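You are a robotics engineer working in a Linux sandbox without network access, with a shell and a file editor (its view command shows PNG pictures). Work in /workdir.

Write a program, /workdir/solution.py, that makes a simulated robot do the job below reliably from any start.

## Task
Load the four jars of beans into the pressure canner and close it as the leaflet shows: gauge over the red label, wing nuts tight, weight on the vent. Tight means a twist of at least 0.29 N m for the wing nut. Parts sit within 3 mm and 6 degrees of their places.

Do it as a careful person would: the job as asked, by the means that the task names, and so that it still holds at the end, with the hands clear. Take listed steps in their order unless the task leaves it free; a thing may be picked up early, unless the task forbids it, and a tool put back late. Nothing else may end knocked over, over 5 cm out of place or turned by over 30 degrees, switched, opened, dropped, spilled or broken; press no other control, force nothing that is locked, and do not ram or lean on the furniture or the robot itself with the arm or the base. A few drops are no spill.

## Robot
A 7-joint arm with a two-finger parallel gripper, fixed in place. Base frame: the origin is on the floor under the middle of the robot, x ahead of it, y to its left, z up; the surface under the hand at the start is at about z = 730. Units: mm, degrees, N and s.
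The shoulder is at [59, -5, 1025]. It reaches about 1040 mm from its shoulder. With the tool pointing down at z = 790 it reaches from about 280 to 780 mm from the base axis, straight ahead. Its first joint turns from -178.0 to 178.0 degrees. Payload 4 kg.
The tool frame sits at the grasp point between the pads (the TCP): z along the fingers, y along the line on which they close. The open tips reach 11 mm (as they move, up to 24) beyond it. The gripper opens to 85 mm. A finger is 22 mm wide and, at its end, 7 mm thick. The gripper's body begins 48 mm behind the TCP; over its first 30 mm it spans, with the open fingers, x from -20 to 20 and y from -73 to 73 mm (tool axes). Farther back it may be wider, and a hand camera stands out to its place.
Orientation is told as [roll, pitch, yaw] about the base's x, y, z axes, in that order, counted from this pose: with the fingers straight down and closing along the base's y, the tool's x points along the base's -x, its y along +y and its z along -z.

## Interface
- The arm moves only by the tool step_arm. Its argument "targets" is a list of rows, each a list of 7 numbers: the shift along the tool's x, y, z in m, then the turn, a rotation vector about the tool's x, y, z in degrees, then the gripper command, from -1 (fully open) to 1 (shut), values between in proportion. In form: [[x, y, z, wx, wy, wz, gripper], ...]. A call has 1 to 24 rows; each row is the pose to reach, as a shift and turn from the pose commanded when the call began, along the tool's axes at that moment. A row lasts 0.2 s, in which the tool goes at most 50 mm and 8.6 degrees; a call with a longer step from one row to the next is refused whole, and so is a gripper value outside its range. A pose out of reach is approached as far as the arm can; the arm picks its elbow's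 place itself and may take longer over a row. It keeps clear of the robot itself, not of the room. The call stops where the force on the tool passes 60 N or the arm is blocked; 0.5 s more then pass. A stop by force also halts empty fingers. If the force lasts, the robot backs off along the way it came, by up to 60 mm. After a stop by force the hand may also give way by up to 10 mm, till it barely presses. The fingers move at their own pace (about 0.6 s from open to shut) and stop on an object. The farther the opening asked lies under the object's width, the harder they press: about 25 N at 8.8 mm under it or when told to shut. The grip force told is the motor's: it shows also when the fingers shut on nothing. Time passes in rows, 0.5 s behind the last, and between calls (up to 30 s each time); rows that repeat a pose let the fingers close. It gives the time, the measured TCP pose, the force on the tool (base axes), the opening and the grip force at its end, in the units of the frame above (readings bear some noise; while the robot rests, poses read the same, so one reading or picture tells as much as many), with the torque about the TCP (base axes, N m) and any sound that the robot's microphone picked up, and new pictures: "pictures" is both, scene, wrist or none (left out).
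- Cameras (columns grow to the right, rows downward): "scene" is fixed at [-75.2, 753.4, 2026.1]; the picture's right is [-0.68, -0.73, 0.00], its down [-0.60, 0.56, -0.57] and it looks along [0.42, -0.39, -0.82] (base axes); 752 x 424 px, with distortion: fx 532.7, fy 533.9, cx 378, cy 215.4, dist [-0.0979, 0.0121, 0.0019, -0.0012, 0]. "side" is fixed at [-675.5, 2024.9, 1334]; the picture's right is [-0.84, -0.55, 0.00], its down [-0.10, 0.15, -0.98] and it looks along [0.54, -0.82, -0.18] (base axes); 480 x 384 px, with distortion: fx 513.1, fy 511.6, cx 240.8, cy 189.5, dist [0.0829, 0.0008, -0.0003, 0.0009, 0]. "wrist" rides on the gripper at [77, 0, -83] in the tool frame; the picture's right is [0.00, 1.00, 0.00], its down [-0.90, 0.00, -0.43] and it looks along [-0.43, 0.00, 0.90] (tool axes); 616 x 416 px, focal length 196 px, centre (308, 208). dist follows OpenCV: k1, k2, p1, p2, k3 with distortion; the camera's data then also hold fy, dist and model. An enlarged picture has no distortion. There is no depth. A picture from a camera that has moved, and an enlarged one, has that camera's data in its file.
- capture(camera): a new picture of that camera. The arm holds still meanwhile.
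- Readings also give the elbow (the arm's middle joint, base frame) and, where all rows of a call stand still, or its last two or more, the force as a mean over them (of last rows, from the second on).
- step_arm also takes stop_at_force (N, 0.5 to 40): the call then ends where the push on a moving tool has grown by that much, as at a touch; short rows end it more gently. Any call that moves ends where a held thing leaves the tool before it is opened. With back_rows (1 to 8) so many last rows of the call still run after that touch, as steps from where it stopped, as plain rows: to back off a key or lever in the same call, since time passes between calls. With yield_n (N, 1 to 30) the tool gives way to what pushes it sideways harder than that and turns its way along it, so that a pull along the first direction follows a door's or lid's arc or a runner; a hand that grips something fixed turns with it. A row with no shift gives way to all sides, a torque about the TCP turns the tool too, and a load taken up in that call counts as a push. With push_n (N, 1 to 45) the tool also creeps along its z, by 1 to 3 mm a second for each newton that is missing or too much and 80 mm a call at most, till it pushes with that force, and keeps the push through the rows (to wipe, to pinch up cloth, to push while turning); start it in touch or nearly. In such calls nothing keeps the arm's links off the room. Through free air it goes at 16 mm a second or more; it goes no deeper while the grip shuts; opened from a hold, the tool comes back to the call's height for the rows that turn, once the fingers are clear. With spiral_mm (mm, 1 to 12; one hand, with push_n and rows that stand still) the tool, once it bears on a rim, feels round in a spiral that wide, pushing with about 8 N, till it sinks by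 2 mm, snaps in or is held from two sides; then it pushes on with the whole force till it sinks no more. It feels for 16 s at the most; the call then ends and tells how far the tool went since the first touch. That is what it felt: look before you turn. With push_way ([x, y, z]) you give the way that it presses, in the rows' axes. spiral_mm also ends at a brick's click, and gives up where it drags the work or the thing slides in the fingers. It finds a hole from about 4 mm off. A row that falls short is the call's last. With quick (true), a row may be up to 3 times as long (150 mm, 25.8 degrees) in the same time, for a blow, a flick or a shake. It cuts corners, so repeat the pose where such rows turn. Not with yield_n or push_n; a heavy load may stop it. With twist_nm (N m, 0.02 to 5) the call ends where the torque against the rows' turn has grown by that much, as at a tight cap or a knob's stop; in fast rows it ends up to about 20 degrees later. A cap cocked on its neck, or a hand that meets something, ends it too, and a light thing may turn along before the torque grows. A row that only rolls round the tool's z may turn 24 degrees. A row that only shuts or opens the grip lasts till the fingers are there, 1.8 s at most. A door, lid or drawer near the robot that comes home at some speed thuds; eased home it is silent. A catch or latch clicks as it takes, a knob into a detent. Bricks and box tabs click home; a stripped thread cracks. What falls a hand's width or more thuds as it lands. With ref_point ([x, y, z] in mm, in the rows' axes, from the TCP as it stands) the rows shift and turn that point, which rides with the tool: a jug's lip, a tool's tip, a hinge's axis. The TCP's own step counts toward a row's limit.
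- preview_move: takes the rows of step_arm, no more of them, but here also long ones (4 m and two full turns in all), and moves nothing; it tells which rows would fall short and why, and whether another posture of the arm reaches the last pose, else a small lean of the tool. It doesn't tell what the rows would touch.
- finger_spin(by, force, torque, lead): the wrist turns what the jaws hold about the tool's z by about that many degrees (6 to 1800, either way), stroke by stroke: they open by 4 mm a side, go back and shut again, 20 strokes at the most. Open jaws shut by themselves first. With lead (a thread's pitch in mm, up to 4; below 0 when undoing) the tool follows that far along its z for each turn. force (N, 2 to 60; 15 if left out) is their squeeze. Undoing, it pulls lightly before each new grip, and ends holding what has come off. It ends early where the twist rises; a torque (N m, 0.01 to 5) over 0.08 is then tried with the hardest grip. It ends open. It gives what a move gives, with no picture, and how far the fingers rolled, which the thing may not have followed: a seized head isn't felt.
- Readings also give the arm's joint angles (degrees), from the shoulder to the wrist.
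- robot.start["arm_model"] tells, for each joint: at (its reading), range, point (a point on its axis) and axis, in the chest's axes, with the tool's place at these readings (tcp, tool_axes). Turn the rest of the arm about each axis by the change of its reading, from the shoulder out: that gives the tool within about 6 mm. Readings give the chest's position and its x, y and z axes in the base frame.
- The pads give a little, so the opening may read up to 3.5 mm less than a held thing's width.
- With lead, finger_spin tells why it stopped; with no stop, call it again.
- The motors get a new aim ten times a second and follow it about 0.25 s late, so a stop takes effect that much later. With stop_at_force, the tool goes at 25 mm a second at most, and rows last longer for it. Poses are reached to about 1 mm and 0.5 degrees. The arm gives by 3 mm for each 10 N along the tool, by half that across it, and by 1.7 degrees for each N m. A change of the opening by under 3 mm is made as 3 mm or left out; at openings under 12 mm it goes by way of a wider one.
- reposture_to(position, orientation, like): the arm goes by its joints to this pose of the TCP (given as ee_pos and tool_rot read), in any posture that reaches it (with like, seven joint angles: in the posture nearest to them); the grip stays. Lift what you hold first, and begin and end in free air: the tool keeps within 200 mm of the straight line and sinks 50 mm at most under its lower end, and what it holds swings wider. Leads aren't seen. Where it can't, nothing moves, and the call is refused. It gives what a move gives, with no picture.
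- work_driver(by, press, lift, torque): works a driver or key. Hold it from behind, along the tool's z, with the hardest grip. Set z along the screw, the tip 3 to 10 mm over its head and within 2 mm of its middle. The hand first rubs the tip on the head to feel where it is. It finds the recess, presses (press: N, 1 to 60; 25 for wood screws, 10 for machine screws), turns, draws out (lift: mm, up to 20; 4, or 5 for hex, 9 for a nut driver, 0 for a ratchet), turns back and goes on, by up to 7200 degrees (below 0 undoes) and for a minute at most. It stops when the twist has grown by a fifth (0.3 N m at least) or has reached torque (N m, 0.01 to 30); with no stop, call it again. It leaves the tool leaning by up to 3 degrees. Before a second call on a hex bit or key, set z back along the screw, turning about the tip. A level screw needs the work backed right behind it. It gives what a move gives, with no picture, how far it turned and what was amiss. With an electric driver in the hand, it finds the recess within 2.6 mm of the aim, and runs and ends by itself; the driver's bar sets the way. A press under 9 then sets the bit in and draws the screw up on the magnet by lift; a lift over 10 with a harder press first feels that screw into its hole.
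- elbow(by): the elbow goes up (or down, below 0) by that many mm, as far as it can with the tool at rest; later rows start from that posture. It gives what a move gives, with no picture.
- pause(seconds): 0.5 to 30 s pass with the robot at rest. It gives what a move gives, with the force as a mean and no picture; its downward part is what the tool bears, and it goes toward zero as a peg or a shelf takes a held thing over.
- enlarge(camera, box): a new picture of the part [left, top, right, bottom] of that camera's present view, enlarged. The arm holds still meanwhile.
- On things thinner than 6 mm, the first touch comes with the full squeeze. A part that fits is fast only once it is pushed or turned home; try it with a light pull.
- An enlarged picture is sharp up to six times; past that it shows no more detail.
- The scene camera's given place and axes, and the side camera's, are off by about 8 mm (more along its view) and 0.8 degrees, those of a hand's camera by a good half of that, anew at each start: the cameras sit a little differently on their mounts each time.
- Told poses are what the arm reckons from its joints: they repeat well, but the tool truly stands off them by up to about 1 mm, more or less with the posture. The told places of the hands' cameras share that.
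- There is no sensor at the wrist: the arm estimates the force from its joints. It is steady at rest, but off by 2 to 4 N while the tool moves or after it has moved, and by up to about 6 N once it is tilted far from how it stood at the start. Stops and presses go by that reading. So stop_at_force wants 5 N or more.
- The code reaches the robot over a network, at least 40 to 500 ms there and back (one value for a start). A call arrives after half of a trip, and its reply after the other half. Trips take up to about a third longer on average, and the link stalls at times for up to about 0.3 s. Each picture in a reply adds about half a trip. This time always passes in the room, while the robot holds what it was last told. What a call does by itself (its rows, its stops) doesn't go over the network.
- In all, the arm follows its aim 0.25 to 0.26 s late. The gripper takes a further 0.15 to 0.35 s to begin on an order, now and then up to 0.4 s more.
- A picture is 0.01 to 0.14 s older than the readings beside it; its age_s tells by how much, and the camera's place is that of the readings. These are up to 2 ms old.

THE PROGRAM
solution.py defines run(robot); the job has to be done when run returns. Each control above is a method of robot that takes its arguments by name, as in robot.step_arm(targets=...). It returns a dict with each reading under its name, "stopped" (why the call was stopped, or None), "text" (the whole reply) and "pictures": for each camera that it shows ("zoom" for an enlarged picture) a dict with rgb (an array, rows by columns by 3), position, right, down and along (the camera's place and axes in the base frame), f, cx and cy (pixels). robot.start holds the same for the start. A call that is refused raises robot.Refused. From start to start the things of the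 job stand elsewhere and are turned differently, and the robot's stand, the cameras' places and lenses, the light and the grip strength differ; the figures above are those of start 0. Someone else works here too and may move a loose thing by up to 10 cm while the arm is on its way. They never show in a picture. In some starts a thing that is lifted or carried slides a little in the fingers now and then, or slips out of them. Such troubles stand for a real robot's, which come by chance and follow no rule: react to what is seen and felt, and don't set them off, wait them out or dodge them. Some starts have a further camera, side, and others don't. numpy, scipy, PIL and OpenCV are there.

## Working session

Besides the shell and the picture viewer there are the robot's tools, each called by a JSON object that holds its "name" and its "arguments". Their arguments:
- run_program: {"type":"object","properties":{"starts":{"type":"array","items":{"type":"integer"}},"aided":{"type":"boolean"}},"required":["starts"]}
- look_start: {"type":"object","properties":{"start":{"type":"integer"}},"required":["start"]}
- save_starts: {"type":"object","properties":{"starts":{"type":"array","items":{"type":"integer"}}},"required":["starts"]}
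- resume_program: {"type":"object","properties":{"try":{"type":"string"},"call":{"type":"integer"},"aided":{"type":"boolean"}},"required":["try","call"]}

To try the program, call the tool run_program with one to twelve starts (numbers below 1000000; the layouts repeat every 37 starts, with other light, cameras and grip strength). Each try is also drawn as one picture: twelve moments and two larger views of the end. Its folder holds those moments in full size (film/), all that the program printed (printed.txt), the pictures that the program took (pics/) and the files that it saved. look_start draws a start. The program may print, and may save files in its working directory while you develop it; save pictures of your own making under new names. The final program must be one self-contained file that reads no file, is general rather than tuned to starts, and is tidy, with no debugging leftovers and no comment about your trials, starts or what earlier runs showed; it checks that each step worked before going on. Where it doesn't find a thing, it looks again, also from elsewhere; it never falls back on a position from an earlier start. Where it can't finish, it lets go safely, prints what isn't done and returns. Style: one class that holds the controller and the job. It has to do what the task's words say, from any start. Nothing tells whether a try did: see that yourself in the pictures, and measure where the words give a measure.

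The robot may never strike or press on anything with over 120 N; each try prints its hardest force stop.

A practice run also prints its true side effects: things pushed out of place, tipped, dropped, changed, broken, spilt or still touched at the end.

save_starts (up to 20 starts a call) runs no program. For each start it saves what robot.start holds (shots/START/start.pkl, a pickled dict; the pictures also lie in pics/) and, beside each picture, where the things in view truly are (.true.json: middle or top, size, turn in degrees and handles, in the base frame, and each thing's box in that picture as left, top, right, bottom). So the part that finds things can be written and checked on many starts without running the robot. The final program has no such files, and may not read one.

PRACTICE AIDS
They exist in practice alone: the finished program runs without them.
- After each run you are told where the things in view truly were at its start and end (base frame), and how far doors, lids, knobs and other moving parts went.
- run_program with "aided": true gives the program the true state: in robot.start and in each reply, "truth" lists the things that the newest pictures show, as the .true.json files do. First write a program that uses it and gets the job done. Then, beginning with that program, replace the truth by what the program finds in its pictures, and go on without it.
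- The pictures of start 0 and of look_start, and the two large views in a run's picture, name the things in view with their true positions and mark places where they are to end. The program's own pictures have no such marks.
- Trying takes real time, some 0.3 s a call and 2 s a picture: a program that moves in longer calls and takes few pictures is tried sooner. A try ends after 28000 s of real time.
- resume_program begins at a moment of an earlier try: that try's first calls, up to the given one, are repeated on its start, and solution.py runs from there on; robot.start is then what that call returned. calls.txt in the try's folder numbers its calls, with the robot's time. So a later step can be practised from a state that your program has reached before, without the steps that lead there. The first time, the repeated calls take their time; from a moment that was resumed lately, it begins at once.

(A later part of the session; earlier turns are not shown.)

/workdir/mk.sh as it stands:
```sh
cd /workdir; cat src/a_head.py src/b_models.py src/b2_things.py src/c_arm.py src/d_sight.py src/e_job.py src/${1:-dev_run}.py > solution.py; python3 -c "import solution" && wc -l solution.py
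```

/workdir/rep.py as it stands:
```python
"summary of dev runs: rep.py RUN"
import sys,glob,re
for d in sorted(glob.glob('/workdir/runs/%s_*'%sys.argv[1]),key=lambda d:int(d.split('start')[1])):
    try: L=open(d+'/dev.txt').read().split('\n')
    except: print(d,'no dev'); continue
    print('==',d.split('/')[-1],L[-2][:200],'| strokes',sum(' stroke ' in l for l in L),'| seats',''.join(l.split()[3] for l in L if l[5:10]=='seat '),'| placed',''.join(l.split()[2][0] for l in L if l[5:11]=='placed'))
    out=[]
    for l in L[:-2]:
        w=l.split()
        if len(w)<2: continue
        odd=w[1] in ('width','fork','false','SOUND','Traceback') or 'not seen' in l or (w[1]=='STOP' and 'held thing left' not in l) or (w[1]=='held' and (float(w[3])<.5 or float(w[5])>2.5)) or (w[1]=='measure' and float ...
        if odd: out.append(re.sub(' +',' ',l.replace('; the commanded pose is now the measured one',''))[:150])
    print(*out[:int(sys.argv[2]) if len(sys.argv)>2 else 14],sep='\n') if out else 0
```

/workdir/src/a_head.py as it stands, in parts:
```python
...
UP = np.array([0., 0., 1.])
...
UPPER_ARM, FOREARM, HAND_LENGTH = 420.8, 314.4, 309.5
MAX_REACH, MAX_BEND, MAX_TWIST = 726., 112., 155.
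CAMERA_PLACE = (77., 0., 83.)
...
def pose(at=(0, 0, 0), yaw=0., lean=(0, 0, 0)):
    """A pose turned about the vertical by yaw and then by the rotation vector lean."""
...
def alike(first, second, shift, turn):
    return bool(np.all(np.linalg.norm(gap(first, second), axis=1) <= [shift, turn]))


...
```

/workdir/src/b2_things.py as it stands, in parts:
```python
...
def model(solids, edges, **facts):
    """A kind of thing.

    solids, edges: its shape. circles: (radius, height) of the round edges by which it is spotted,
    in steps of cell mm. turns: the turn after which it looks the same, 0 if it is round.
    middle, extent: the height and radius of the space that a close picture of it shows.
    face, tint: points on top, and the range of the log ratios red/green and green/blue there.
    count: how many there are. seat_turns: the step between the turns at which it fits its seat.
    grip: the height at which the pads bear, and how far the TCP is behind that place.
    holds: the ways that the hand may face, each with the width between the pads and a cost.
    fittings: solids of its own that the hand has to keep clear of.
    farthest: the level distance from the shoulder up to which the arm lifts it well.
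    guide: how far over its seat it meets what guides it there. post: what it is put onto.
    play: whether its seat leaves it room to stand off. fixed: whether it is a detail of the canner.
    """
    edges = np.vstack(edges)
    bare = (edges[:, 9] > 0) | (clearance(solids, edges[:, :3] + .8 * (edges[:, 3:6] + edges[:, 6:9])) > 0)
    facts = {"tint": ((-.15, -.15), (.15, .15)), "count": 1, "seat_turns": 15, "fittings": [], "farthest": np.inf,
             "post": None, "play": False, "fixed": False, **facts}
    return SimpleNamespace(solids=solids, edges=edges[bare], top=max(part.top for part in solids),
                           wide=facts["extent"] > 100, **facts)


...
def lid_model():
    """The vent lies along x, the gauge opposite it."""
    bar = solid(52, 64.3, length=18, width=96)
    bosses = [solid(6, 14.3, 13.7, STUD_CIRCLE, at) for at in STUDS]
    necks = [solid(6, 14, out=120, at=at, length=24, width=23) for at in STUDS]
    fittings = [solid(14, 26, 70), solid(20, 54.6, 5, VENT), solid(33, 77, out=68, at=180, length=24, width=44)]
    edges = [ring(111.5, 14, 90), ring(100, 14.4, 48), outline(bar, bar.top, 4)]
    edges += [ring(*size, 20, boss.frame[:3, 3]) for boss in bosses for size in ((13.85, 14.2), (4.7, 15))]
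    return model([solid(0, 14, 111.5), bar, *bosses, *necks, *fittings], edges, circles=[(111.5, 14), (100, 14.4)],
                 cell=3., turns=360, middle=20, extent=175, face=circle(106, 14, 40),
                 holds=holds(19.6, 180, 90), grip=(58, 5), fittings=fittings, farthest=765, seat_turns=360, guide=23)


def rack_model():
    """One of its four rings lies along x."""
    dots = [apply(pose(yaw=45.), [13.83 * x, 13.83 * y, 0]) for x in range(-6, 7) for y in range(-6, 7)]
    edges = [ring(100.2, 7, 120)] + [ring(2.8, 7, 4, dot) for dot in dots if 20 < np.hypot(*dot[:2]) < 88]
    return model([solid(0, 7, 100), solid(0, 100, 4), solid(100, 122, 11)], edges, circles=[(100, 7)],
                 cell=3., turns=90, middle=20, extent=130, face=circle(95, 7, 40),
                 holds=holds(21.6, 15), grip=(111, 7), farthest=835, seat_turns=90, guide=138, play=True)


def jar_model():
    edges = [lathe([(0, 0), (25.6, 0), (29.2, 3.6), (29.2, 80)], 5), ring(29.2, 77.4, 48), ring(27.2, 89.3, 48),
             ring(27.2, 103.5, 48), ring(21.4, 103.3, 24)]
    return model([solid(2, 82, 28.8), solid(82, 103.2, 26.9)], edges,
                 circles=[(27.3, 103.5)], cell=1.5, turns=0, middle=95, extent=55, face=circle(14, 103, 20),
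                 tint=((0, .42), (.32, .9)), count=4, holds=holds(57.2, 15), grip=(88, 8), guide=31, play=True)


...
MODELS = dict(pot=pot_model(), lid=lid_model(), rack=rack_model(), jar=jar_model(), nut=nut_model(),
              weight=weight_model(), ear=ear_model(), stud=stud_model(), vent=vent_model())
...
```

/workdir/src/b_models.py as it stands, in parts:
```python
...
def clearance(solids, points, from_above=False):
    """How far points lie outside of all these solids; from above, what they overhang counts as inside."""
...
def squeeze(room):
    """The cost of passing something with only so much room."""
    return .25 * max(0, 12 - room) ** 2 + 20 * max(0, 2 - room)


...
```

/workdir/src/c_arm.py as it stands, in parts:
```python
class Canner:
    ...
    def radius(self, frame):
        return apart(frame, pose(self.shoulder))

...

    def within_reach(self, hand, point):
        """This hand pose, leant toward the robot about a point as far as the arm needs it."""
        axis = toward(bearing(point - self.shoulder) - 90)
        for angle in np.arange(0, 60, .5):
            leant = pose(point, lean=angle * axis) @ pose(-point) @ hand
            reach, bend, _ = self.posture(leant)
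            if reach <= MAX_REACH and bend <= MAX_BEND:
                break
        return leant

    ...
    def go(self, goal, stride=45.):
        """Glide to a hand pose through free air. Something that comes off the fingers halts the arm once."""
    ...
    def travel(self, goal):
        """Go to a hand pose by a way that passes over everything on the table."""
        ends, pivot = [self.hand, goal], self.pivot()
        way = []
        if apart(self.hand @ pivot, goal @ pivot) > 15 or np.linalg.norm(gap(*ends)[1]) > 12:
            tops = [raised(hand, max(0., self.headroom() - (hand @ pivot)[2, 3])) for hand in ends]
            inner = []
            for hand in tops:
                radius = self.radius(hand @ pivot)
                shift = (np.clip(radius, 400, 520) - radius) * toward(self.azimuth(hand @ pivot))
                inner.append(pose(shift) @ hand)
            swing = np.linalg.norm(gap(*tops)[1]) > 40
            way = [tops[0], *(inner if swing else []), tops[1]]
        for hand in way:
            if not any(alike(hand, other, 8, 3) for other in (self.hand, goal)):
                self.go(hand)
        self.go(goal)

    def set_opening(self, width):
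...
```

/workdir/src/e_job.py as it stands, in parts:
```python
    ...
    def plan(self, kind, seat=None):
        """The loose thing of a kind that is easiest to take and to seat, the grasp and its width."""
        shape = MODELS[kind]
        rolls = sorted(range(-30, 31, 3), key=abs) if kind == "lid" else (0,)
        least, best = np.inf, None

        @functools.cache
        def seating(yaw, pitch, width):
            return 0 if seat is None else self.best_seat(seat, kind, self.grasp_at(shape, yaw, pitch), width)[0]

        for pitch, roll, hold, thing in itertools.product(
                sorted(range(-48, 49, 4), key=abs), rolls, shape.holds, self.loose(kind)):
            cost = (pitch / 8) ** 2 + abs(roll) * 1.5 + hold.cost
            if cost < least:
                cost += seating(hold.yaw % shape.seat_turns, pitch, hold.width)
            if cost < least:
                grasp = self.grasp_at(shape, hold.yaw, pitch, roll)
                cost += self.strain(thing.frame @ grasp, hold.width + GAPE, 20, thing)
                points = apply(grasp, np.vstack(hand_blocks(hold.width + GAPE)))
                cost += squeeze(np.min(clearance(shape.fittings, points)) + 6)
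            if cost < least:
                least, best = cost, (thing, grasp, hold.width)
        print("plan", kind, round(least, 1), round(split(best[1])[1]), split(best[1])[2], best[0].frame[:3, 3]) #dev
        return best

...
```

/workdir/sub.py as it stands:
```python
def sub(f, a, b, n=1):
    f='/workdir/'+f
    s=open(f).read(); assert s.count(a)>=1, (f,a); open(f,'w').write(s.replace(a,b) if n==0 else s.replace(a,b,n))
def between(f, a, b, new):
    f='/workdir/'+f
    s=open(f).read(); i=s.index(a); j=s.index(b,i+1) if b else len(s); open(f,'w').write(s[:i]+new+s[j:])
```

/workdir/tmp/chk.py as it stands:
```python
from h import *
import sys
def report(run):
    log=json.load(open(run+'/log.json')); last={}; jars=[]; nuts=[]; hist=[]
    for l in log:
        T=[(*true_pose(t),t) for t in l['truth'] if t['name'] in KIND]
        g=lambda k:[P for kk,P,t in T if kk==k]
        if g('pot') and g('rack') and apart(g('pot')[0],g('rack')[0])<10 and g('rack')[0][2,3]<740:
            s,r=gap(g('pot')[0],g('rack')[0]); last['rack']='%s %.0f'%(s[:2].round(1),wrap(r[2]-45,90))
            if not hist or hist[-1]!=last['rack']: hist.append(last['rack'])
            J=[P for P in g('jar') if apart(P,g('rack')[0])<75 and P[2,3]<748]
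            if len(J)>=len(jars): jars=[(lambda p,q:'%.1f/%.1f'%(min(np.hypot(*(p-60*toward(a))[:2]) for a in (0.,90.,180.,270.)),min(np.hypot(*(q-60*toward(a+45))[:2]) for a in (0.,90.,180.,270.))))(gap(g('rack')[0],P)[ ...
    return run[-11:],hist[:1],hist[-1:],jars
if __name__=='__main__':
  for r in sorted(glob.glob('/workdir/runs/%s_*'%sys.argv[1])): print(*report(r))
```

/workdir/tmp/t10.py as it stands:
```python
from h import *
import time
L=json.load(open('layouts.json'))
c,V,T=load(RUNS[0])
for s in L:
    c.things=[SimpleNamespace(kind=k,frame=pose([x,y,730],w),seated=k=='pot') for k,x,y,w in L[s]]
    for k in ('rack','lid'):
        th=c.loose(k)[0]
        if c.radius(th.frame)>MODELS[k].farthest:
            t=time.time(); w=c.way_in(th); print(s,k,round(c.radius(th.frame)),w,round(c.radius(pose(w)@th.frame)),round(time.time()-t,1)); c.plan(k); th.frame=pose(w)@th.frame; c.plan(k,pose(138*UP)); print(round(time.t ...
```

{"name": "run_program", "arguments": {"starts": [1,2,6,8,9,10], "aided": true}}

```text
start 1: the program ran to its end; ended at 1484 s after 719 calls; force stops 0; side effects: none; picture: runs/033_start1/film.png
truly, at the start (base frame, mm): canner pot middle [505.0, 535.0, 813.0], turned -45.0 degrees; jar rack middle [297.0, 764.0, 792.0], turned -66.0 degrees; bean jar middle [145.0, 615.0, 782.0], turned 44.0 degrees; bean jar middle [240.0, 536.0, 782.0], turned -84.0 degrees; bean jar middle [413.0, 357.0, 782.0], turned 55.0 degrees; bean jar middle [327.0, 428.0, 782.0], turned -140.0 degrees; canner lid middle [738.0, 349.0, 768.0], turned -46.0 degrees; vent weight middle [660.0, 126.0, 750.0], turned -31.0 degrees; wing nut middle [478.0, 263.0, 742.0], turned -59.0 degrees; wing nut middle [560.0, 283.0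, 742.0], turned -6.0 degrees; wing nut middle [613.0, 227.0, 742.0], turned 0.0 degrees
truly, at the end (base frame, mm): canner pot middle [505.0, 535.0, 813.0], turned -45.0 degrees; jar rack middle [493.0, 523.0, 798.0], turned -44.0 degrees; bean jar middle [431.0, 523.0, 796.0], turned -36.0 degrees; bean jar middle [551.0, 525.0, 796.0], turned -159.0 degrees; bean jar middle [493.0, 462.0, 796.0], turned 105.0 degrees; bean jar middle [493.0, 583.0, 796.0], turned -106.0 degrees; canner lid middle [503.0, 534.0, 906.0], turned -45.0 degrees; vent weight middle [535.0, 565.0, 923.0], turned 10.0 degrees; wing nut middle [586.0, 617.0, 895.0], turned -170.0 degrees; wing nut middle [527.0, 394.0, 895.0], turned 27.0 degrees; wing nut middle [363.0, 556.0, 895.0], turned 37.0 degrees; leaflet middle [485.0, 947.0, 863.0], turned -40.0 degrees
DONE 1483.6

start 2: the program ran to its end; ended at 1552 s after 771 calls; force stops 0; side effects: none; picture: runs/033_start2/film.png
truly, at the start (base frame, mm): canner pot middle [558.0, 357.0, 813.0], turned -48.0 degrees; jar rack middle [368.0, 591.0, 792.0], turned -30.0 degrees; bean jar middle [100.0, 538.0, 782.0], turned -3.0 degrees; bean jar middle [425.0, 217.0, 782.0], turned -94.0 degrees; bean jar middle [245.0, 369.0, 782.0], turned -31.0 degrees; bean jar middle [306.0, 307.0, 782.0], turned -40.0 degrees; canner lid middle [867.0, 202.0, 768.0], turned 149.0 degrees; vent weight middle [746.0, -4.0, 750.0], turned 123.0 degrees; wing nut middle [629.0, 117.0, 742.0], turned -26.0 degrees; wing nut middle [653.0, -17.0, 742.0], turned 131.0 degrees; wing nut middle [602.0, 21.0, 742.0], turned 50.0 degrees
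truly, at the end (base frame, mm): canner pot middle [558.0, 357.0, 813.0], turned -48.0 degrees; jar rack middle [546.0, 346.0, 798.0], turned -48.0 degrees; bean jar middle [606.0, 342.0, 796.0], turned -85.0 degrees; bean jar middle [548.0, 407.0, 796.0], turned -36.0 degrees; bean jar middle [541.0, 287.0, 796.0], turned -1.0 degrees; bean jar middle [486.0, 348.0, 796.0], turned -103.0 degrees; canner lid middle [557.0, 357.0, 906.0], turned -48.0 degrees; vent weight middle [591.0, 387.0, 923.0], turned 166.0 degrees; wing nut middle [643.0, 434.0, 895.0], turned 20.0 degrees; wing nut middle [418.0, 386.0, 895.0], turned -140.0 degrees; wing nut middle [573.0, 215.0, 895.0], turned 10.0 degrees
DONE 1552.1

start 6: the program ran to its end; ended at 1622 s after 739 calls; force stops 0; side effects: none; picture: runs/033_start6/film.png
truly, at the start (base frame, mm): canner pot middle [519.0, 399.0, 813.0], turned -42.0 degrees; jar rack middle [298.0, 568.0, 792.0], turned -48.0 degrees; bean jar middle [152.0, 672.0, 782.0], turned -92.0 degrees; bean jar middle [181.0, 461.0, 782.0], turned -63.0 degrees; bean jar middle [397.0, 226.0, 782.0], turned -157.0 degrees; bean jar middle [247.0, 388.0, 782.0], turned -14.0 degrees; canner lid middle [880.0, 262.0, 768.0], turned 12.0 degrees; vent weight middle [658.0, -92.0, 750.0], turned -32.0 degrees; wing nut middle [464.0, 143.0, 742.0], turned -99.0 degrees; wing nut middle [712.0, 79.0, 742.0], turned 118.0 degrees; wing nut middle [611.0, 206.0, 742.0], turned -174.0 degrees
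truly, at the end (base frame, mm): canner pot middle [520.0, 399.0, 813.0], turned -42.0 degrees; jar rack middle [508.0, 387.0, 798.0], turned -42.0 degrees; bean jar middle [448.0, 383.0, 796.0], turned -116.0 degrees; bean jar middle [505.0, 446.0, 796.0], turned -43.0 degrees; bean jar middle [568.0, 389.0, 796.0], turned 174.0 degrees; bean jar middle [511.0, 326.0, 796.0], turned 11.0 degrees; canner lid middle [519.0, 397.0, 906.0], turned -42.0 degrees; vent weight middle [549.0, 431.0, 923.0], turned 26.0 degrees; wing nut middle [597.0, 484.0, 895.0], turned -152.0 degrees; wing nut middle [377.0, 414.0, 895.0], turned -167.0 degrees; wing nut middle [548.0, 259.0, 895.0], turned -148.0 degrees
DONE 1622.3

start 8: the program ran to its end; ended at 1465 s after 738 calls; force stops 0; side effects: none; picture: runs/033_start8/film.png
truly, at the start (base frame, mm): canner pot middle [493.0, 401.0, 813.0], turned 52.0 degrees; jar rack middle [313.0, 625.0, 792.0], turned -40.0 degrees; bean jar middle [78.0, 539.0, 782.0], turned -92.0 degrees; bean jar middle [149.0, 485.0, 782.0], turned -38.0 degrees; bean jar middle [219.0, 422.0, 782.0], turned -9.0 degrees; bean jar middle [312.0, 274.0, 782.0], turned -178.0 degrees; canner lid middle [790.0, 249.0, 768.0], turned -32.0 degrees; vent weight middle [749.0, 12.0, 750.0], turned -26.0 degrees; wing nut middle [395.0, 234.0, 742.0], turned 131.0 degrees; wing nut middle [570.0, 162.0, 742.0], turned -131.0 degrees; wing nut middle [540.0, 88.0, 742.0], turned 90.0 degrees
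truly, at the end (base frame, mm): canner pot middle [493.0, 401.0, 813.0], turned 52.0 degrees; jar rack middle [508.0, 390.0, 798.0], turned -38.0 degrees; bean jar middle [500.0, 449.0, 796.0], turned -72.0 degrees; bean jar middle [516.0, 331.0, 796.0], turned -18.0 degrees; bean jar middle [568.0, 397.0, 796.0], turned -62.0 degrees; bean jar middle [449.0, 383.0, 796.0], turned 146.0 degrees; canner lid middle [493.0, 401.0, 906.0], turned 52.0 degrees; vent weight middle [458.0, 427.0, 923.0], turned 22.0 degrees; wing nut middle [631.0, 439.0, 895.0], turned 36.0 degrees; wing nut middle [403.0, 473.0, 895.0], turned -158.0 degrees; wing nut middle [488.0, 258.0, 895.0], turned 14.0 degrees
DONE 1464.8

start 9: the program ran to its end; ended at 1406 s after 693 calls; force stops 0; side effects: none; picture: runs/033_start9/film.png
truly, at the start (base frame, mm): canner pot middle [427.0, 478.0, 813.0], turned -43.0 degrees; jar rack middle [189.0, 748.0, 792.0], turned -143.0 degrees; bean jar middle [8.0, 669.0, 782.0], turned 132.0 degrees; bean jar middle [77.0, 583.0, 782.0], turned 21.0 degrees; bean jar middle [163.0, 515.0, 782.0], turned -143.0 degrees; bean jar middle [206.0, 401.0, 782.0], turned 94.0 degrees; canner lid middle [704.0, 276.0, 768.0], turned 3.0 degrees; vent weight middle [642.0, 19.0, 750.0], turned 163.0 degrees; wing nut middle [271.0, 358.0, 742.0], turned -120.0 degrees; wing nut middle [355.0, 300.0, 742.0], turned 92.0 degrees; wing nut middle [570.0, 5.0, 742.0], turned 164.0 degrees
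truly, at the end (base frame, mm): canner pot middle [427.0, 478.0, 813.0], turned -44.0 degrees; jar rack middle [415.0, 465.0, 798.0], turned -134.0 degrees; bean jar middle [474.0, 467.0, 796.0], turned 40.0 degrees; bean jar middle [412.0, 525.0, 796.0], turned 27.0 degrees; bean jar middle [355.0, 464.0, 796.0], turned 138.0 degrees; bean jar middle [416.0, 405.0, 796.0], turned 112.0 degrees; canner lid middle [426.0, 477.0, 906.0], turned -44.0 degrees; vent weight middle [457.0, 509.0, 923.0], turned -150.0 degrees; wing nut middle [452.0, 337.0, 895.0], turned -66.0 degrees; wing nut middle [285.0, 497.0, 895.0], turned -146.0 degrees; wing nut middle [506.0, 561.0, 895.0], turned -156.0 degrees; leaflet middle [439.0, 839.0, 863.0], turned -45.0 degrees
DONE 1406.2

start 10: the program ran to its end; ended at 662 s after 371 calls; force stops 0; side effects: none; picture: runs/033_start10/film.png
truly, at the start (base frame, mm): canner pot middle [576.0, 459.0, 813.0], turned -47.0 degrees; jar rack middle [401.0, 673.0, 792.0], turned -42.0 degrees; bean jar middle [149.0, 630.0, 782.0], turned -171.0 degrees; bean jar middle [211.0, 550.0, 782.0], turned -47.0 degrees; bean jar middle [286.0, 472.0, 782.0], turned 13.0 degrees; bean jar middle [407.0, 358.0, 782.0], turned 144.0 degrees; canner lid middle [805.0, 246.0, 768.0], turned -57.0 degrees; vent weight middle [734.0, 39.0, 750.0], turned -119.0 degrees; wing nut middle [515.0, 214.0, 742.0], turned 13.0 degrees; wing nut middle [477.0, 310.0, 742.0], turned 141.0 degrees; wing nut middle [607.0, 162.0, 742.0], turned -119.0 degrees
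truly, at the end (base frame, mm): canner pot middle [576.0, 459.0, 813.0], turned -47.0 degrees; jar rack middle [564.0, 448.0, 798.0], turned -47.0 degrees; bean jar middle [149.0, 630.0, 782.0], turned -169.0 degrees; bean jar middle [212.0, 631.0, 758.0], turned 2.0 degrees; bean jar middle [286.0, 472.0, 782.0], turned 13.0 degrees; bean jar middle [407.0, 358.0, 782.0], turned 144.0 degrees; canner lid middle [805.0, 246.0, 768.0], turned -57.0 degrees; vent weight middle [734.0, 39.0, 750.0], turned -119.0 degrees; wing nut middle [515.0, 214.0, 742.0], turned 13.0 degrees; wing nut middle [477.0, 310.0, 742.0], turned 141.0 degrees; wing nut middle [607.0, 162.0, 742.0], turned -119.0 degrees
FAILED  370 Not done: jars in the rack; lid on, gauge over the label; wing nuts tight; weight on the vent. Cause: not found: jar 661.4
```

```bash
cd /workdir && python3 rep.py 033 && cd tmp && python3 chk.py 033; cat ../runs/033_start10/dev.txt | cut -c1-200 | head -40
```

```text
== 033_start1 DONE | strokes 39 | seats 0000000000 | placed rjjjjjjlnnnw
== 033_start2 DONE | strokes 39 | seats 00000001000 | placed rrjjjjlnnnw
 245 DRAW [-115.8 -31.4 0. ] 845.1044002902707
 246 DRAWN 727.1175216237243 [4.2, 2.9, -2.1] None
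 729 measure weight -0.0 [ 0.1 -0.3 0. ] [0. 0. 0.] true[90.2 6.6 0.6] tilt 0/0
 729 MISSED weight [-0.3 -0.6 -0.3]
== 033_start6 DONE | strokes 39 | seats 0000000000 | placed rjjjjlnnnw
 236 DRAW [-129.2 -14.7 0. ] 857.1528331242827
 237 DRAWN 728.5826434383838 [4.6, -1.7, -1.0] None
 564 false stop [ 0.4 0.5 0.4 -0.2 0.1 0.4 0.2 0.4 -0.1 -0.1] [0.1, -1.6, 2.6]
== 033_start8 DONE | strokes 39 | seats 0000000000 | placed rjjjjlnnnw
 56 LOST rack
 240 STOP 350.6 stopped in row 6: the arm was blocked
 240 MISHAP the arm was stopped on its way [756.5 224.9 844.8] stopped in row 6: the arm was blocked
== 033_start9 DONE | strokes 39 | seats 0000000000 | placed rjjjjlnnnw
 129 held jar 0.8 slide 3.41 [-0.6 -0.4 -5.9] [2.6 1.3 0. ] true[ 1.7 1.7 -0.4] tilt 3/3
== 033_start10 FAILED  370 Not done: jars in the rack; lid on, gauge over the label; wing nuts tight; weight on the vent. Cause: not found: jar | strokes 0 | seats 0 | placed r
 87 SOUND 162.2 heard: thud
 87 MISHAP the jar slipped out of the fingers [ 210.7 545.8 1037.6] stopped in row 6: the held thing left the tool
 180 MISHAP not found: jar [ 587.4 -369.3 1091.7] None
 274 MISHAP not found: jar [ 588.3 -370.1 1089.8] None
 370 MISHAP not found: jar [ 589. -370.7 1092.6] None
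/033_start1 ['[ 0. -0.] 1'] ['[ 0. -0.] 1'] ['2.3/2.0', '2.2/2.8', '1.5/1.0', '1.0/0.0']
033_start10 ['[0.7 0.1] 0'] ['[0.7 0.1] 0'] []
/033_start2 ['[ 1.5 -0.8] 0'] ['[ 0.7 -0.1] 0'] ['0.9/0.9', '1.6/1.5', '2.1/1.8', '1.1/0.9']
/033_start6 ['[0.7 0.1] 0'] ['[0.1 0.9] 0'] ['0.9/0.7', '0.9/0.6', '1.1/0.7', '1.1/0.9']
/033_start8 ['[-1.6 -0.6] 0'] ['[-1.6 -0.6] 0'] ['0.9/1.4', '0.9/2.3', '0.5/2.2', '0.6/2.2']
/033_start9 ['[-0.7 -0.1] 0'] ['[-0.7 -0.4] 0'] ['1.4/1.2', '2.0/2.3', '0.0/0.8', '0.0/0.8']
  39 plan rack 2.5 45 [ 8.5 -8.5  0. ] [403.2 676.  729.6]
  50   measure rack 0.85 [ 0.  -0.2  0. ] [ 0.  0. -0.] true[0.2 1.1 0.4] tilt 0/0
  52   measure rack 0.86 [ 0.2 -0.7  0. ] [0. 0. 0.] true[-0.   1.6  0.4] tilt 0/0
  54 held rack 0.85 slide 0.69 [-0.4  0.1  0.5] [ 0.3 -0.3  0. ] true[ 0.5  1.3 -0.3] tilt 0/0
  58 canner [-0.3 -3.2  0. ] 0.0
  61 held rack 0.81 slide 0.18 [-0.1 -0.  -0.2] [-0.1  0.   0. ] true[-0.   1.8  0.6] tilt 0/0
  65 held rack 0.8 slide 0.24 [-0.3 -0.1 -0.2] [-0.1 -0.   0. ] true[ 0.5  1.5 -0.5] tilt 0/0
  69 held rack 0.87 slide 0.47 [-0.2 -0.1 -0. ] [-0.  -0.3  0.1] true[0.  1.7 0.1] tilt 0/0
  69 seat rack 0 [0.6 0.3 0.3] [ 0.3 -0.2  0.1] [0.9, -0.8, 2.3]
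  72   measure rack 0.86 [0.6 0.7 0. ] [0.  0.  0.1] true[-0.2  1.   0.4] tilt 0/0
  72 placed rack [0.6 0.7 0. ] [0.  0.  0.1]
  72 plan jar 3.0 90 [12. -0.  0.] [212.5 552.  729.6]
  82   measure jar 0.81 [-0.  -0.1  0. ] [ 0.  0. -0.] true[-0.7  1.7  0.4] tilt 0/0
  84   measure jar 0.8 [ 0.1 -0.1  0. ] [ 0.  0. -0.] true[-0.8  1.8  0.4] tilt 0/0
  86 held jar 0.77 slide 0.13 [-0.1  0.   0. ] [ 0.1  0.3 -0. ] true[-0.1  2.2 -0. ] tilt 0/0
  87   STOP 162.2 stopped in row 6: the held thing left the tool; the commanded pose is now the measured one
  87   SOUND 162.2 heard: thud
  87 MISHAP the jar slipped out of the fingers [ 210.7  545.8 1037.6] stopped in row 6: the held thing left the tool; the commanded pose is now the measured one
 180 MISHAP not found: jar [ 587.4 -369.3 1091.7] None
 274 MISHAP not found: jar [ 588.3 -370.1 1089.8] None
 370 MISHAP not found: jar [ 589.  -370.7 1092.6] None
 370 Not done: jars in the rack; lid on, gauge over the label; wing nuts tight; weight on the vent. Cause: not found: jar
FAILED  370 Not done: jars in the rack; lid on, gauge over the label; wing nuts tight; weight on the vent. Cause: not found: jar
```

View /workdir/runs/033_start10/film.png

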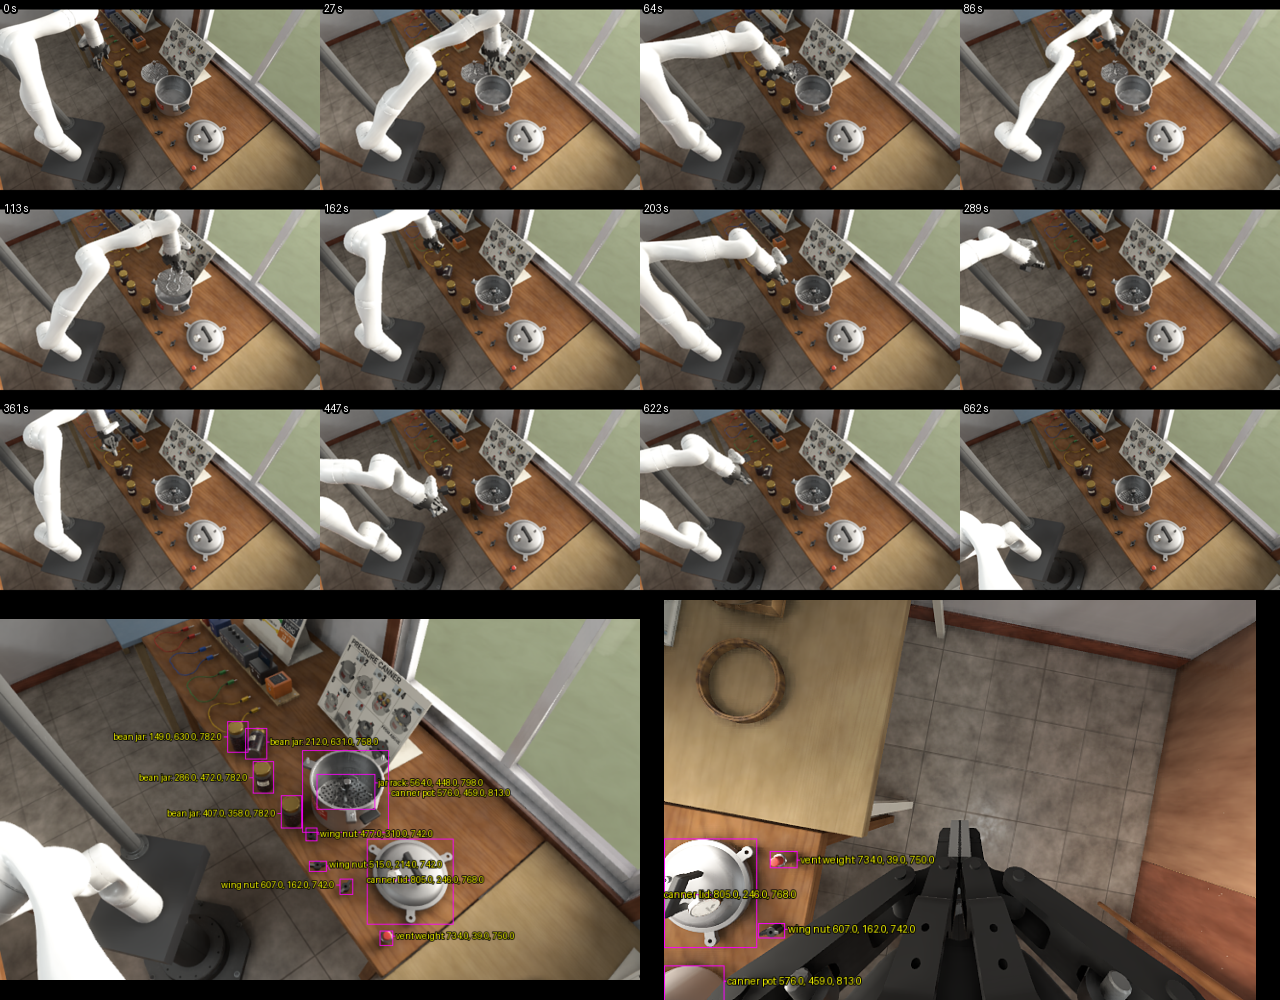

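```bash
cd /workdir && grep -A22 "plan lid" runs/033_start8/dev.txt | cut -c1-170 | head -30; sed -n 232,262p runs/033_start8/calls.txt | tr '\n' ';'; echo; grep -B3 -A8 "LOST" runs/033_start8/dev.txt | cut -c1-150; grep -B1 -A3 "placed jar" runs/033_start1/dev.txt | grep -v plan | cut -c1-130 | head -30
```

```text
 218 plan lid 4.6 -90 [-12.   0.   0.] [776.7 232.8 729.6]
 235   measure lid 0.84 [-0.4 -0.2  0. ] [0.  0.  0.1] true[-0.1  0.9  0.4] tilt 0/0
 237   measure lid 0.82 [-0.  -0.1  0. ] [ 0.  0. -0.] true[0.7 0.6 0.4] tilt 0/0
 239 held lid 0.84 slide 0.65 [ 0.2 -0.8 -0.1] [ 0.3 -0.  -0.1] true[0.9 1.1 1.2] tilt 0/1
 240   STOP 350.6 stopped in row 6: the arm was blocked; the commanded pose is now the measured one
 240 MISHAP the arm was stopped on its way [756.5 224.9 844.8] stopped in row 6: the arm was blocked; the commanded pose is now the measured one
 241 held lid 0.83 slide 0.21 [-0.  -0.   0.1] [-0.   0.  -0.1] true[0.5 1.6 0.2] tilt 6/6
 248 plan lid 5.0 -90 [-16.   0.   0.] [782.8 235.6 729.6]
 265   measure lid 0.85 [-0.4  0.   0. ] [0.  0.  0.1] true[ 0.4 -0.1  0.4] tilt 0/0
 267   measure lid 0.83 [-0.4  0.   0. ] [0.  0.  0.1] true[ 0.4 -0.   0.4] tilt 0/0
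 269 held lid 0.81 slide 0.84 [-0.  -0.7 -0.3] [ 0.7 -0.1 -0.2] true[0.4 0.5 1.4] tilt 0/0
 274 canner [-1.8 -3.6  0. ] 0.1
 278 held lid 0.78 slide 0.61 [0.1 0.5 0.4] [-0.4 -0.1 -0. ] true[-1.2  0.2 -0.1] tilt 1/1
 282 held lid 0.78 slide 0.07 [-0.1  0.  -0. ] [-0.  -0.1 -0. ] true[-1.5  0.7  0.2] tilt 0/0
 286 held lid 0.67 slide 0.51 [ 0.6  0.1 -0.1] [ 0.1  0.2 -0. ] true[-2.   0.1  0.1] tilt 0/0
 286 seat lid 0 [ 0.2 -0.4  0.3] [ 0.3 -0.1  0.1] [0.5, 2.0, 0.2]
 289   measure lid 0.76 [0.2 0.3 0. ] [0.  0.  0.2] true[-1.3 -0.3  0.4] tilt 0/0
 289 placed lid [0.2 0.3 0. ] [0.  0.  0.2]
 289 plan nut 0.6 0 [0. 0. 0.] [566.8 162.6 729.6]
 298   measure nut 0.73 [ 0.3 -0.8  0. ] [0.  0.  0.1] true[-0.7  0.   0.4] tilt 0/0
 300   measure nut 0.71 [ 0.3 -1.4  0. ] [0.  0.  0.4] true[-1.2  0.4  0.4] tilt 0/0
 302 held nut 0.75 slide 0.13 [-0.4  0.  -0.4] [ 0.6 -0.1 -0.3] true[-1.5  0.5  0.1] tilt 0/0
 306 held nut 0.7 slide 0.19 [ 0.1 -0.   0.3] [ 0.4  0.7 -0.4] true[-1.6  0.1  0.4] tilt 1/1
 307 ear [-1.   0.7  0. ]
 309 post 0.7 [-0.5 -0.7  0. ]
 311 held nut 0.73 slide 0.18 [0.1 0.  0.3] [ 0.5  0.7 -0.3] true[-1.5  0.5 -0.1] tilt 0/0
 314 held nut 0.71 slide 0.13 [-0.   0.   0.1] [ 0.5 -0.  -0.3] true[-1.   0.2  0.1] tilt 0/0
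 314 seat nut 0 [ 0.1  0.1 -0.7] [ 0.1  0.2 -0. ] [-0.1, 0.8, 3.7]
 317   measure nut 0.73 [-0.1  0.4  0. ] [ 0.   0.  -0.3] true[-0.8  0.2 -0.6] tilt 0/0
 317 placed nut [-0.1  0.4  0. ] [ 0.   0.  -0.3]
232 336.5 s enlarge;233 337.5 s step_arm;234 343.0 s step_arm;235 343.1 s enlarge;236 344.8 s step_arm;237 344.9 s enlarge;238 348.6 s step_arm;239 348.7 s enlarge;240 350.6 s step_arm;241 350.7 s enlarge;242 353.0 s step_arm;243 354.9 s step_arm;244 357.1 s step_arm;245 360.5 s step_arm;246 362.0 s step_arm;247 363.4 s step_arm;248 365.6 s step_arm;249 367.5 s step_arm;250 370.6 s step_arm;251 375.1 s step_arm;252 376.2 s step_arm;253 376.3 s enlarge;254 377.8 s step_arm;255 378.8 s step_arm;256 383.2 s step_arm;257 385.9 s step_arm;258 387.0 s step_arm;259 387.1 s capture;260 387.8 s enlarge;261 388.0 s enlarge;262 388.3 s enlarge;
  46 plan rack 0.5 45 [0. 0. 0.] [313.2 629.6 729.6]
  56 LOST rack
  60 plan rack 0.4 45 [0. 0. 0.] [308.2 533.9 729.6]
  70   measure rack 0.84 [-0.1 -0.2  0. ] [0. 0. 0.] true[-0.6  0.2  0.4] tilt 0/0
  72   measure rack 0.83 [-0.1 -0.2  0. ] [0. 0. 0.] true[-0.6  0.2  0.4] tilt 0/0
  74 held rack 0.83 slide 0.33 [ 0.2 -0.3  0.7] [ 0.2  0.  -0. ] true[-0.6  1.   0.4] tilt 0/0
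  78 canner [-1.   4.4  0. ] -0.2
  81 held rack 0.81 slide 1.25 [ 0.2 -0.2  0. ] [0.8 0.  0.1] true[-0.7  1.   0. ] tilt 1/1
  85 held rack 0.8 slide 0.13 [ 0.  -0.2 -0.2] [ 0.1  0.  -0. ] true[-0.5  0.6 -0.4] tilt 0/0
  89 held rack 0.84 slide 0.22 [-0.1 -0.2  0.1] [-0.  -0.1  0. ] true[-0.8  0.2 -0.4] tilt 0/0
 115   measure jar 0.75 [ 1.1 -0.7  0. ] [0. 0. 0.] true[ 0.2 -1.9  0.5] tilt 0/0
 115 placed jar [ 1.1 -0.7  0. ] [0. 0. 0.]
 126   measure jar 0.8 [-0.   0.1  0. ] [ 0.  0. -0.] true[-0.5 -1.1  0.5] tilt 0/0
 128   measure jar 0.78 [ 0.1 -0.1  0. ] [ 0.  0. -0.] true[ 0.5 -1.   0.5] tilt 0/0
--
 149   measure jar 0.77 [-0.8 -1.   0. ] [ 0.  0. -0.] true[-0.5 -0.6  0.5] tilt 0/0
 149 placed jar [-0.8 -1.   0. ] [ 0.  0. -0.]
 161   measure jar 0.76 [ 0.1 -0.   0. ] [0. 0. 0.] true[-0.2 -1.6  0.5] tilt 0/0
 163   measure jar 0.77 [ 0.8 -0.1  0. ] [0. 0. 0.] true[-0.8 -1.5  0.5] tilt 0/0
--
 184   measure jar 0.75 [-1.4  0.9  0. ] [ 0.  0. -0.] true[-1.  -0.3  0.5] tilt 0/0
 184 placed jar [-1.4  0.9  0. ] [ 0.  0. -0.]
 191   measure jar 0.79 [-0.6 -0.2  0. ] [ 0.  0. -0.] true[-1.2 -0.3  0.5] tilt 0/0
 191 placed jar [-0.6 -0.2  0. ] [ 0.  0. -0.]
 201   measure jar 0.79 [0.1 0.2 0. ] [ 0.  0. -0.] true[-0.5 -1.3  0.5] tilt 0/0
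 203   measure jar 0.76 [ 1.  -1.4  0. ] [ 0.  0. -0.] true[-0.2 -0.6  0.5] tilt 0/0
--
 223   measure jar 0.71 [ 0.3 -1.7  0. ] [ 0.  0. -0.] true[ 0.1 -1.1  0.5] tilt 0/0
 223 placed jar [ 0.3 -1.7  0. ] [ 0.  0. -0.]
 230   measure jar 0.73 [0.6 0.2 0. ] [ 0.  0. -0.] true[-0.7 -1.6  0.5] tilt 0/0
 230 placed jar [0.6 0.2 0. ] [ 0.  0. -0.]
 246   measure lid 0.78 [-0.2  0.2  0. ] [ 0.   0.  -0.1] true[ 0.5 -0.1  0.5] tilt 0/0
 248   measure lid 0.79 [-1.3  0.5  0. ] [0.  0.  0.2] true[0.5 0.4 0.5] tilt 0/0
```

```bash
cd /workdir && python3 - <<'EOF'
from sub import *
B='src/b2_things.py'; C='src/c_arm.py'; E='src/e_job.py'
sub(B,'farthest=765','farthest=738')
sub(E,'''                cost += squeeze(np.min(clearance(shape.fittings, points)) + 6)
''','''                cost += squeeze(np.min(clearance(shape.fittings, points)) + 6)
                cost += .05 * max(0, self.moment(thing.frame @ grasp, shape.mass) - MAX_MOMENT)
''')
sub(C,'''    def within_reach(self, hand, point):''','''    def moment(self, hand, mass):
        """What the shoulder bears, in kg mm, with this mass in the hand."""
        return 3.14 * self.radius(hand @ pose(HAND_LENGTH * UP)) + (1.21 + mass) * self.radius(hand)

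    def within_reach(self, hand, point):''')
sub(C,'''        for hand in way:
            if not any(alike(hand, other, 8, 3) for other in (self.hand, goal)):
                self.go(hand)
        self.go(goal)
''','''        stride = 20. if self.held and MODELS[self.held.kind].mass > .5 else 45.
        for hand in way:
            if not any(alike(hand, other, 8, 3) for other in (self.hand, goal)):
                self.go(hand, stride)
        self.go(goal, stride)
''')
sub('src/a_head.py','MAX_REACH, MAX_BEND, MAX_TWIST = 726., 112., 155.','MAX_REACH, MAX_BEND, MAX_MOMENT = 726., 112., 3600.')
sub(B,'''"fittings": [], "farthest": np.inf,''','''"fittings": [], "mass": .1, "farthest": np.inf,''')
sub(B,'fittings=fittings, farthest','fittings=fittings, mass=.9, farthest')
sub(B,'grip=(111, 7), farthest','grip=(111, 7), mass=.25, farthest')
sub(B,'grip=(88, 8), guide','grip=(88, 8), mass=.4, guide')
sub(B,'    farthest: the level distance','    mass: in kg. farthest: the level distance')
EOF
grep -n MAX_TWIST src/*.py; sh mk.sh; cd tmp; python3 t10.py | grep -v '^[0-9.]*$'
```

```text
1387 solution.py
1 lid 747 [-29.78  -3.59   0.  ] 719 0.3
plan lid 20.2 -90 [-16.  -3.   0.] [726.13 337.54 730.  ]
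plan lid 15.0 -90 [-8.  0.  0.] [696.35 333.95 730.  ]
2 lid 844 [-125.66  -33.3     0.  ] 714 0.2
plan lid 46.3 90 [32.  6. -0.] [875.5  216.14 730.  ]
plan lid 5.0 90 [12. -0.  0.] [749.83 182.85 730.  ]
4 lid 769 [-72.6  -33.61   0.  ] 689 0.2
plan lid 20.0 90 [20. -0.  0.] [757.8  323.15 730.  ]
plan lid 2.5 90 [ 4. -0.  0.] [685.21 289.54 730.  ]
6 lid 859 [-124.57  -37.18    0.  ] 729 0.2
plan lid 34.5 -90 [-28.   0.   0.] [883.43 245.86 730.  ]
plan lid 4.8 -90 [-12.   0.   0.] [758.86 208.68 730.  ]
8 lid 758 [-57.05 -18.58   0.  ] 698 0.2
plan lid 15.6 -90 [-16.   0.   0.] [781.26 235.01 730.  ]
plan lid 2.0 -90 [-8.  0.  0.] [724.21 216.42 730.  ]
10 lid 768 [-53.   -28.13   0.  ] 709 0.2
plan lid 32.2 -90 [-8. -9.  0.] [791.16 237.01 730.  ]
plan lid 9.7 -90 [-8.  0.  0.] [738.16 208.89 730.  ]
18 lid 753 [-59.82   4.71   0.  ] 697 0.2
plan lid 20.1 90 [16.  3. -0.] [785.82 201.38 730.  ]
plan lid 4.2 90 [ 8. -0.  0.] [726.01 206.09 730.  ]
19 lid 794 [-84.68 -30.49   0.  ] 704 0.2
plan lid 17.3 90 [24. -0.  0.] [807.55 269.19 730.  ]
plan lid 8.8 90 [ 4. -0.  0.] [722.87 238.7  730.  ]
```

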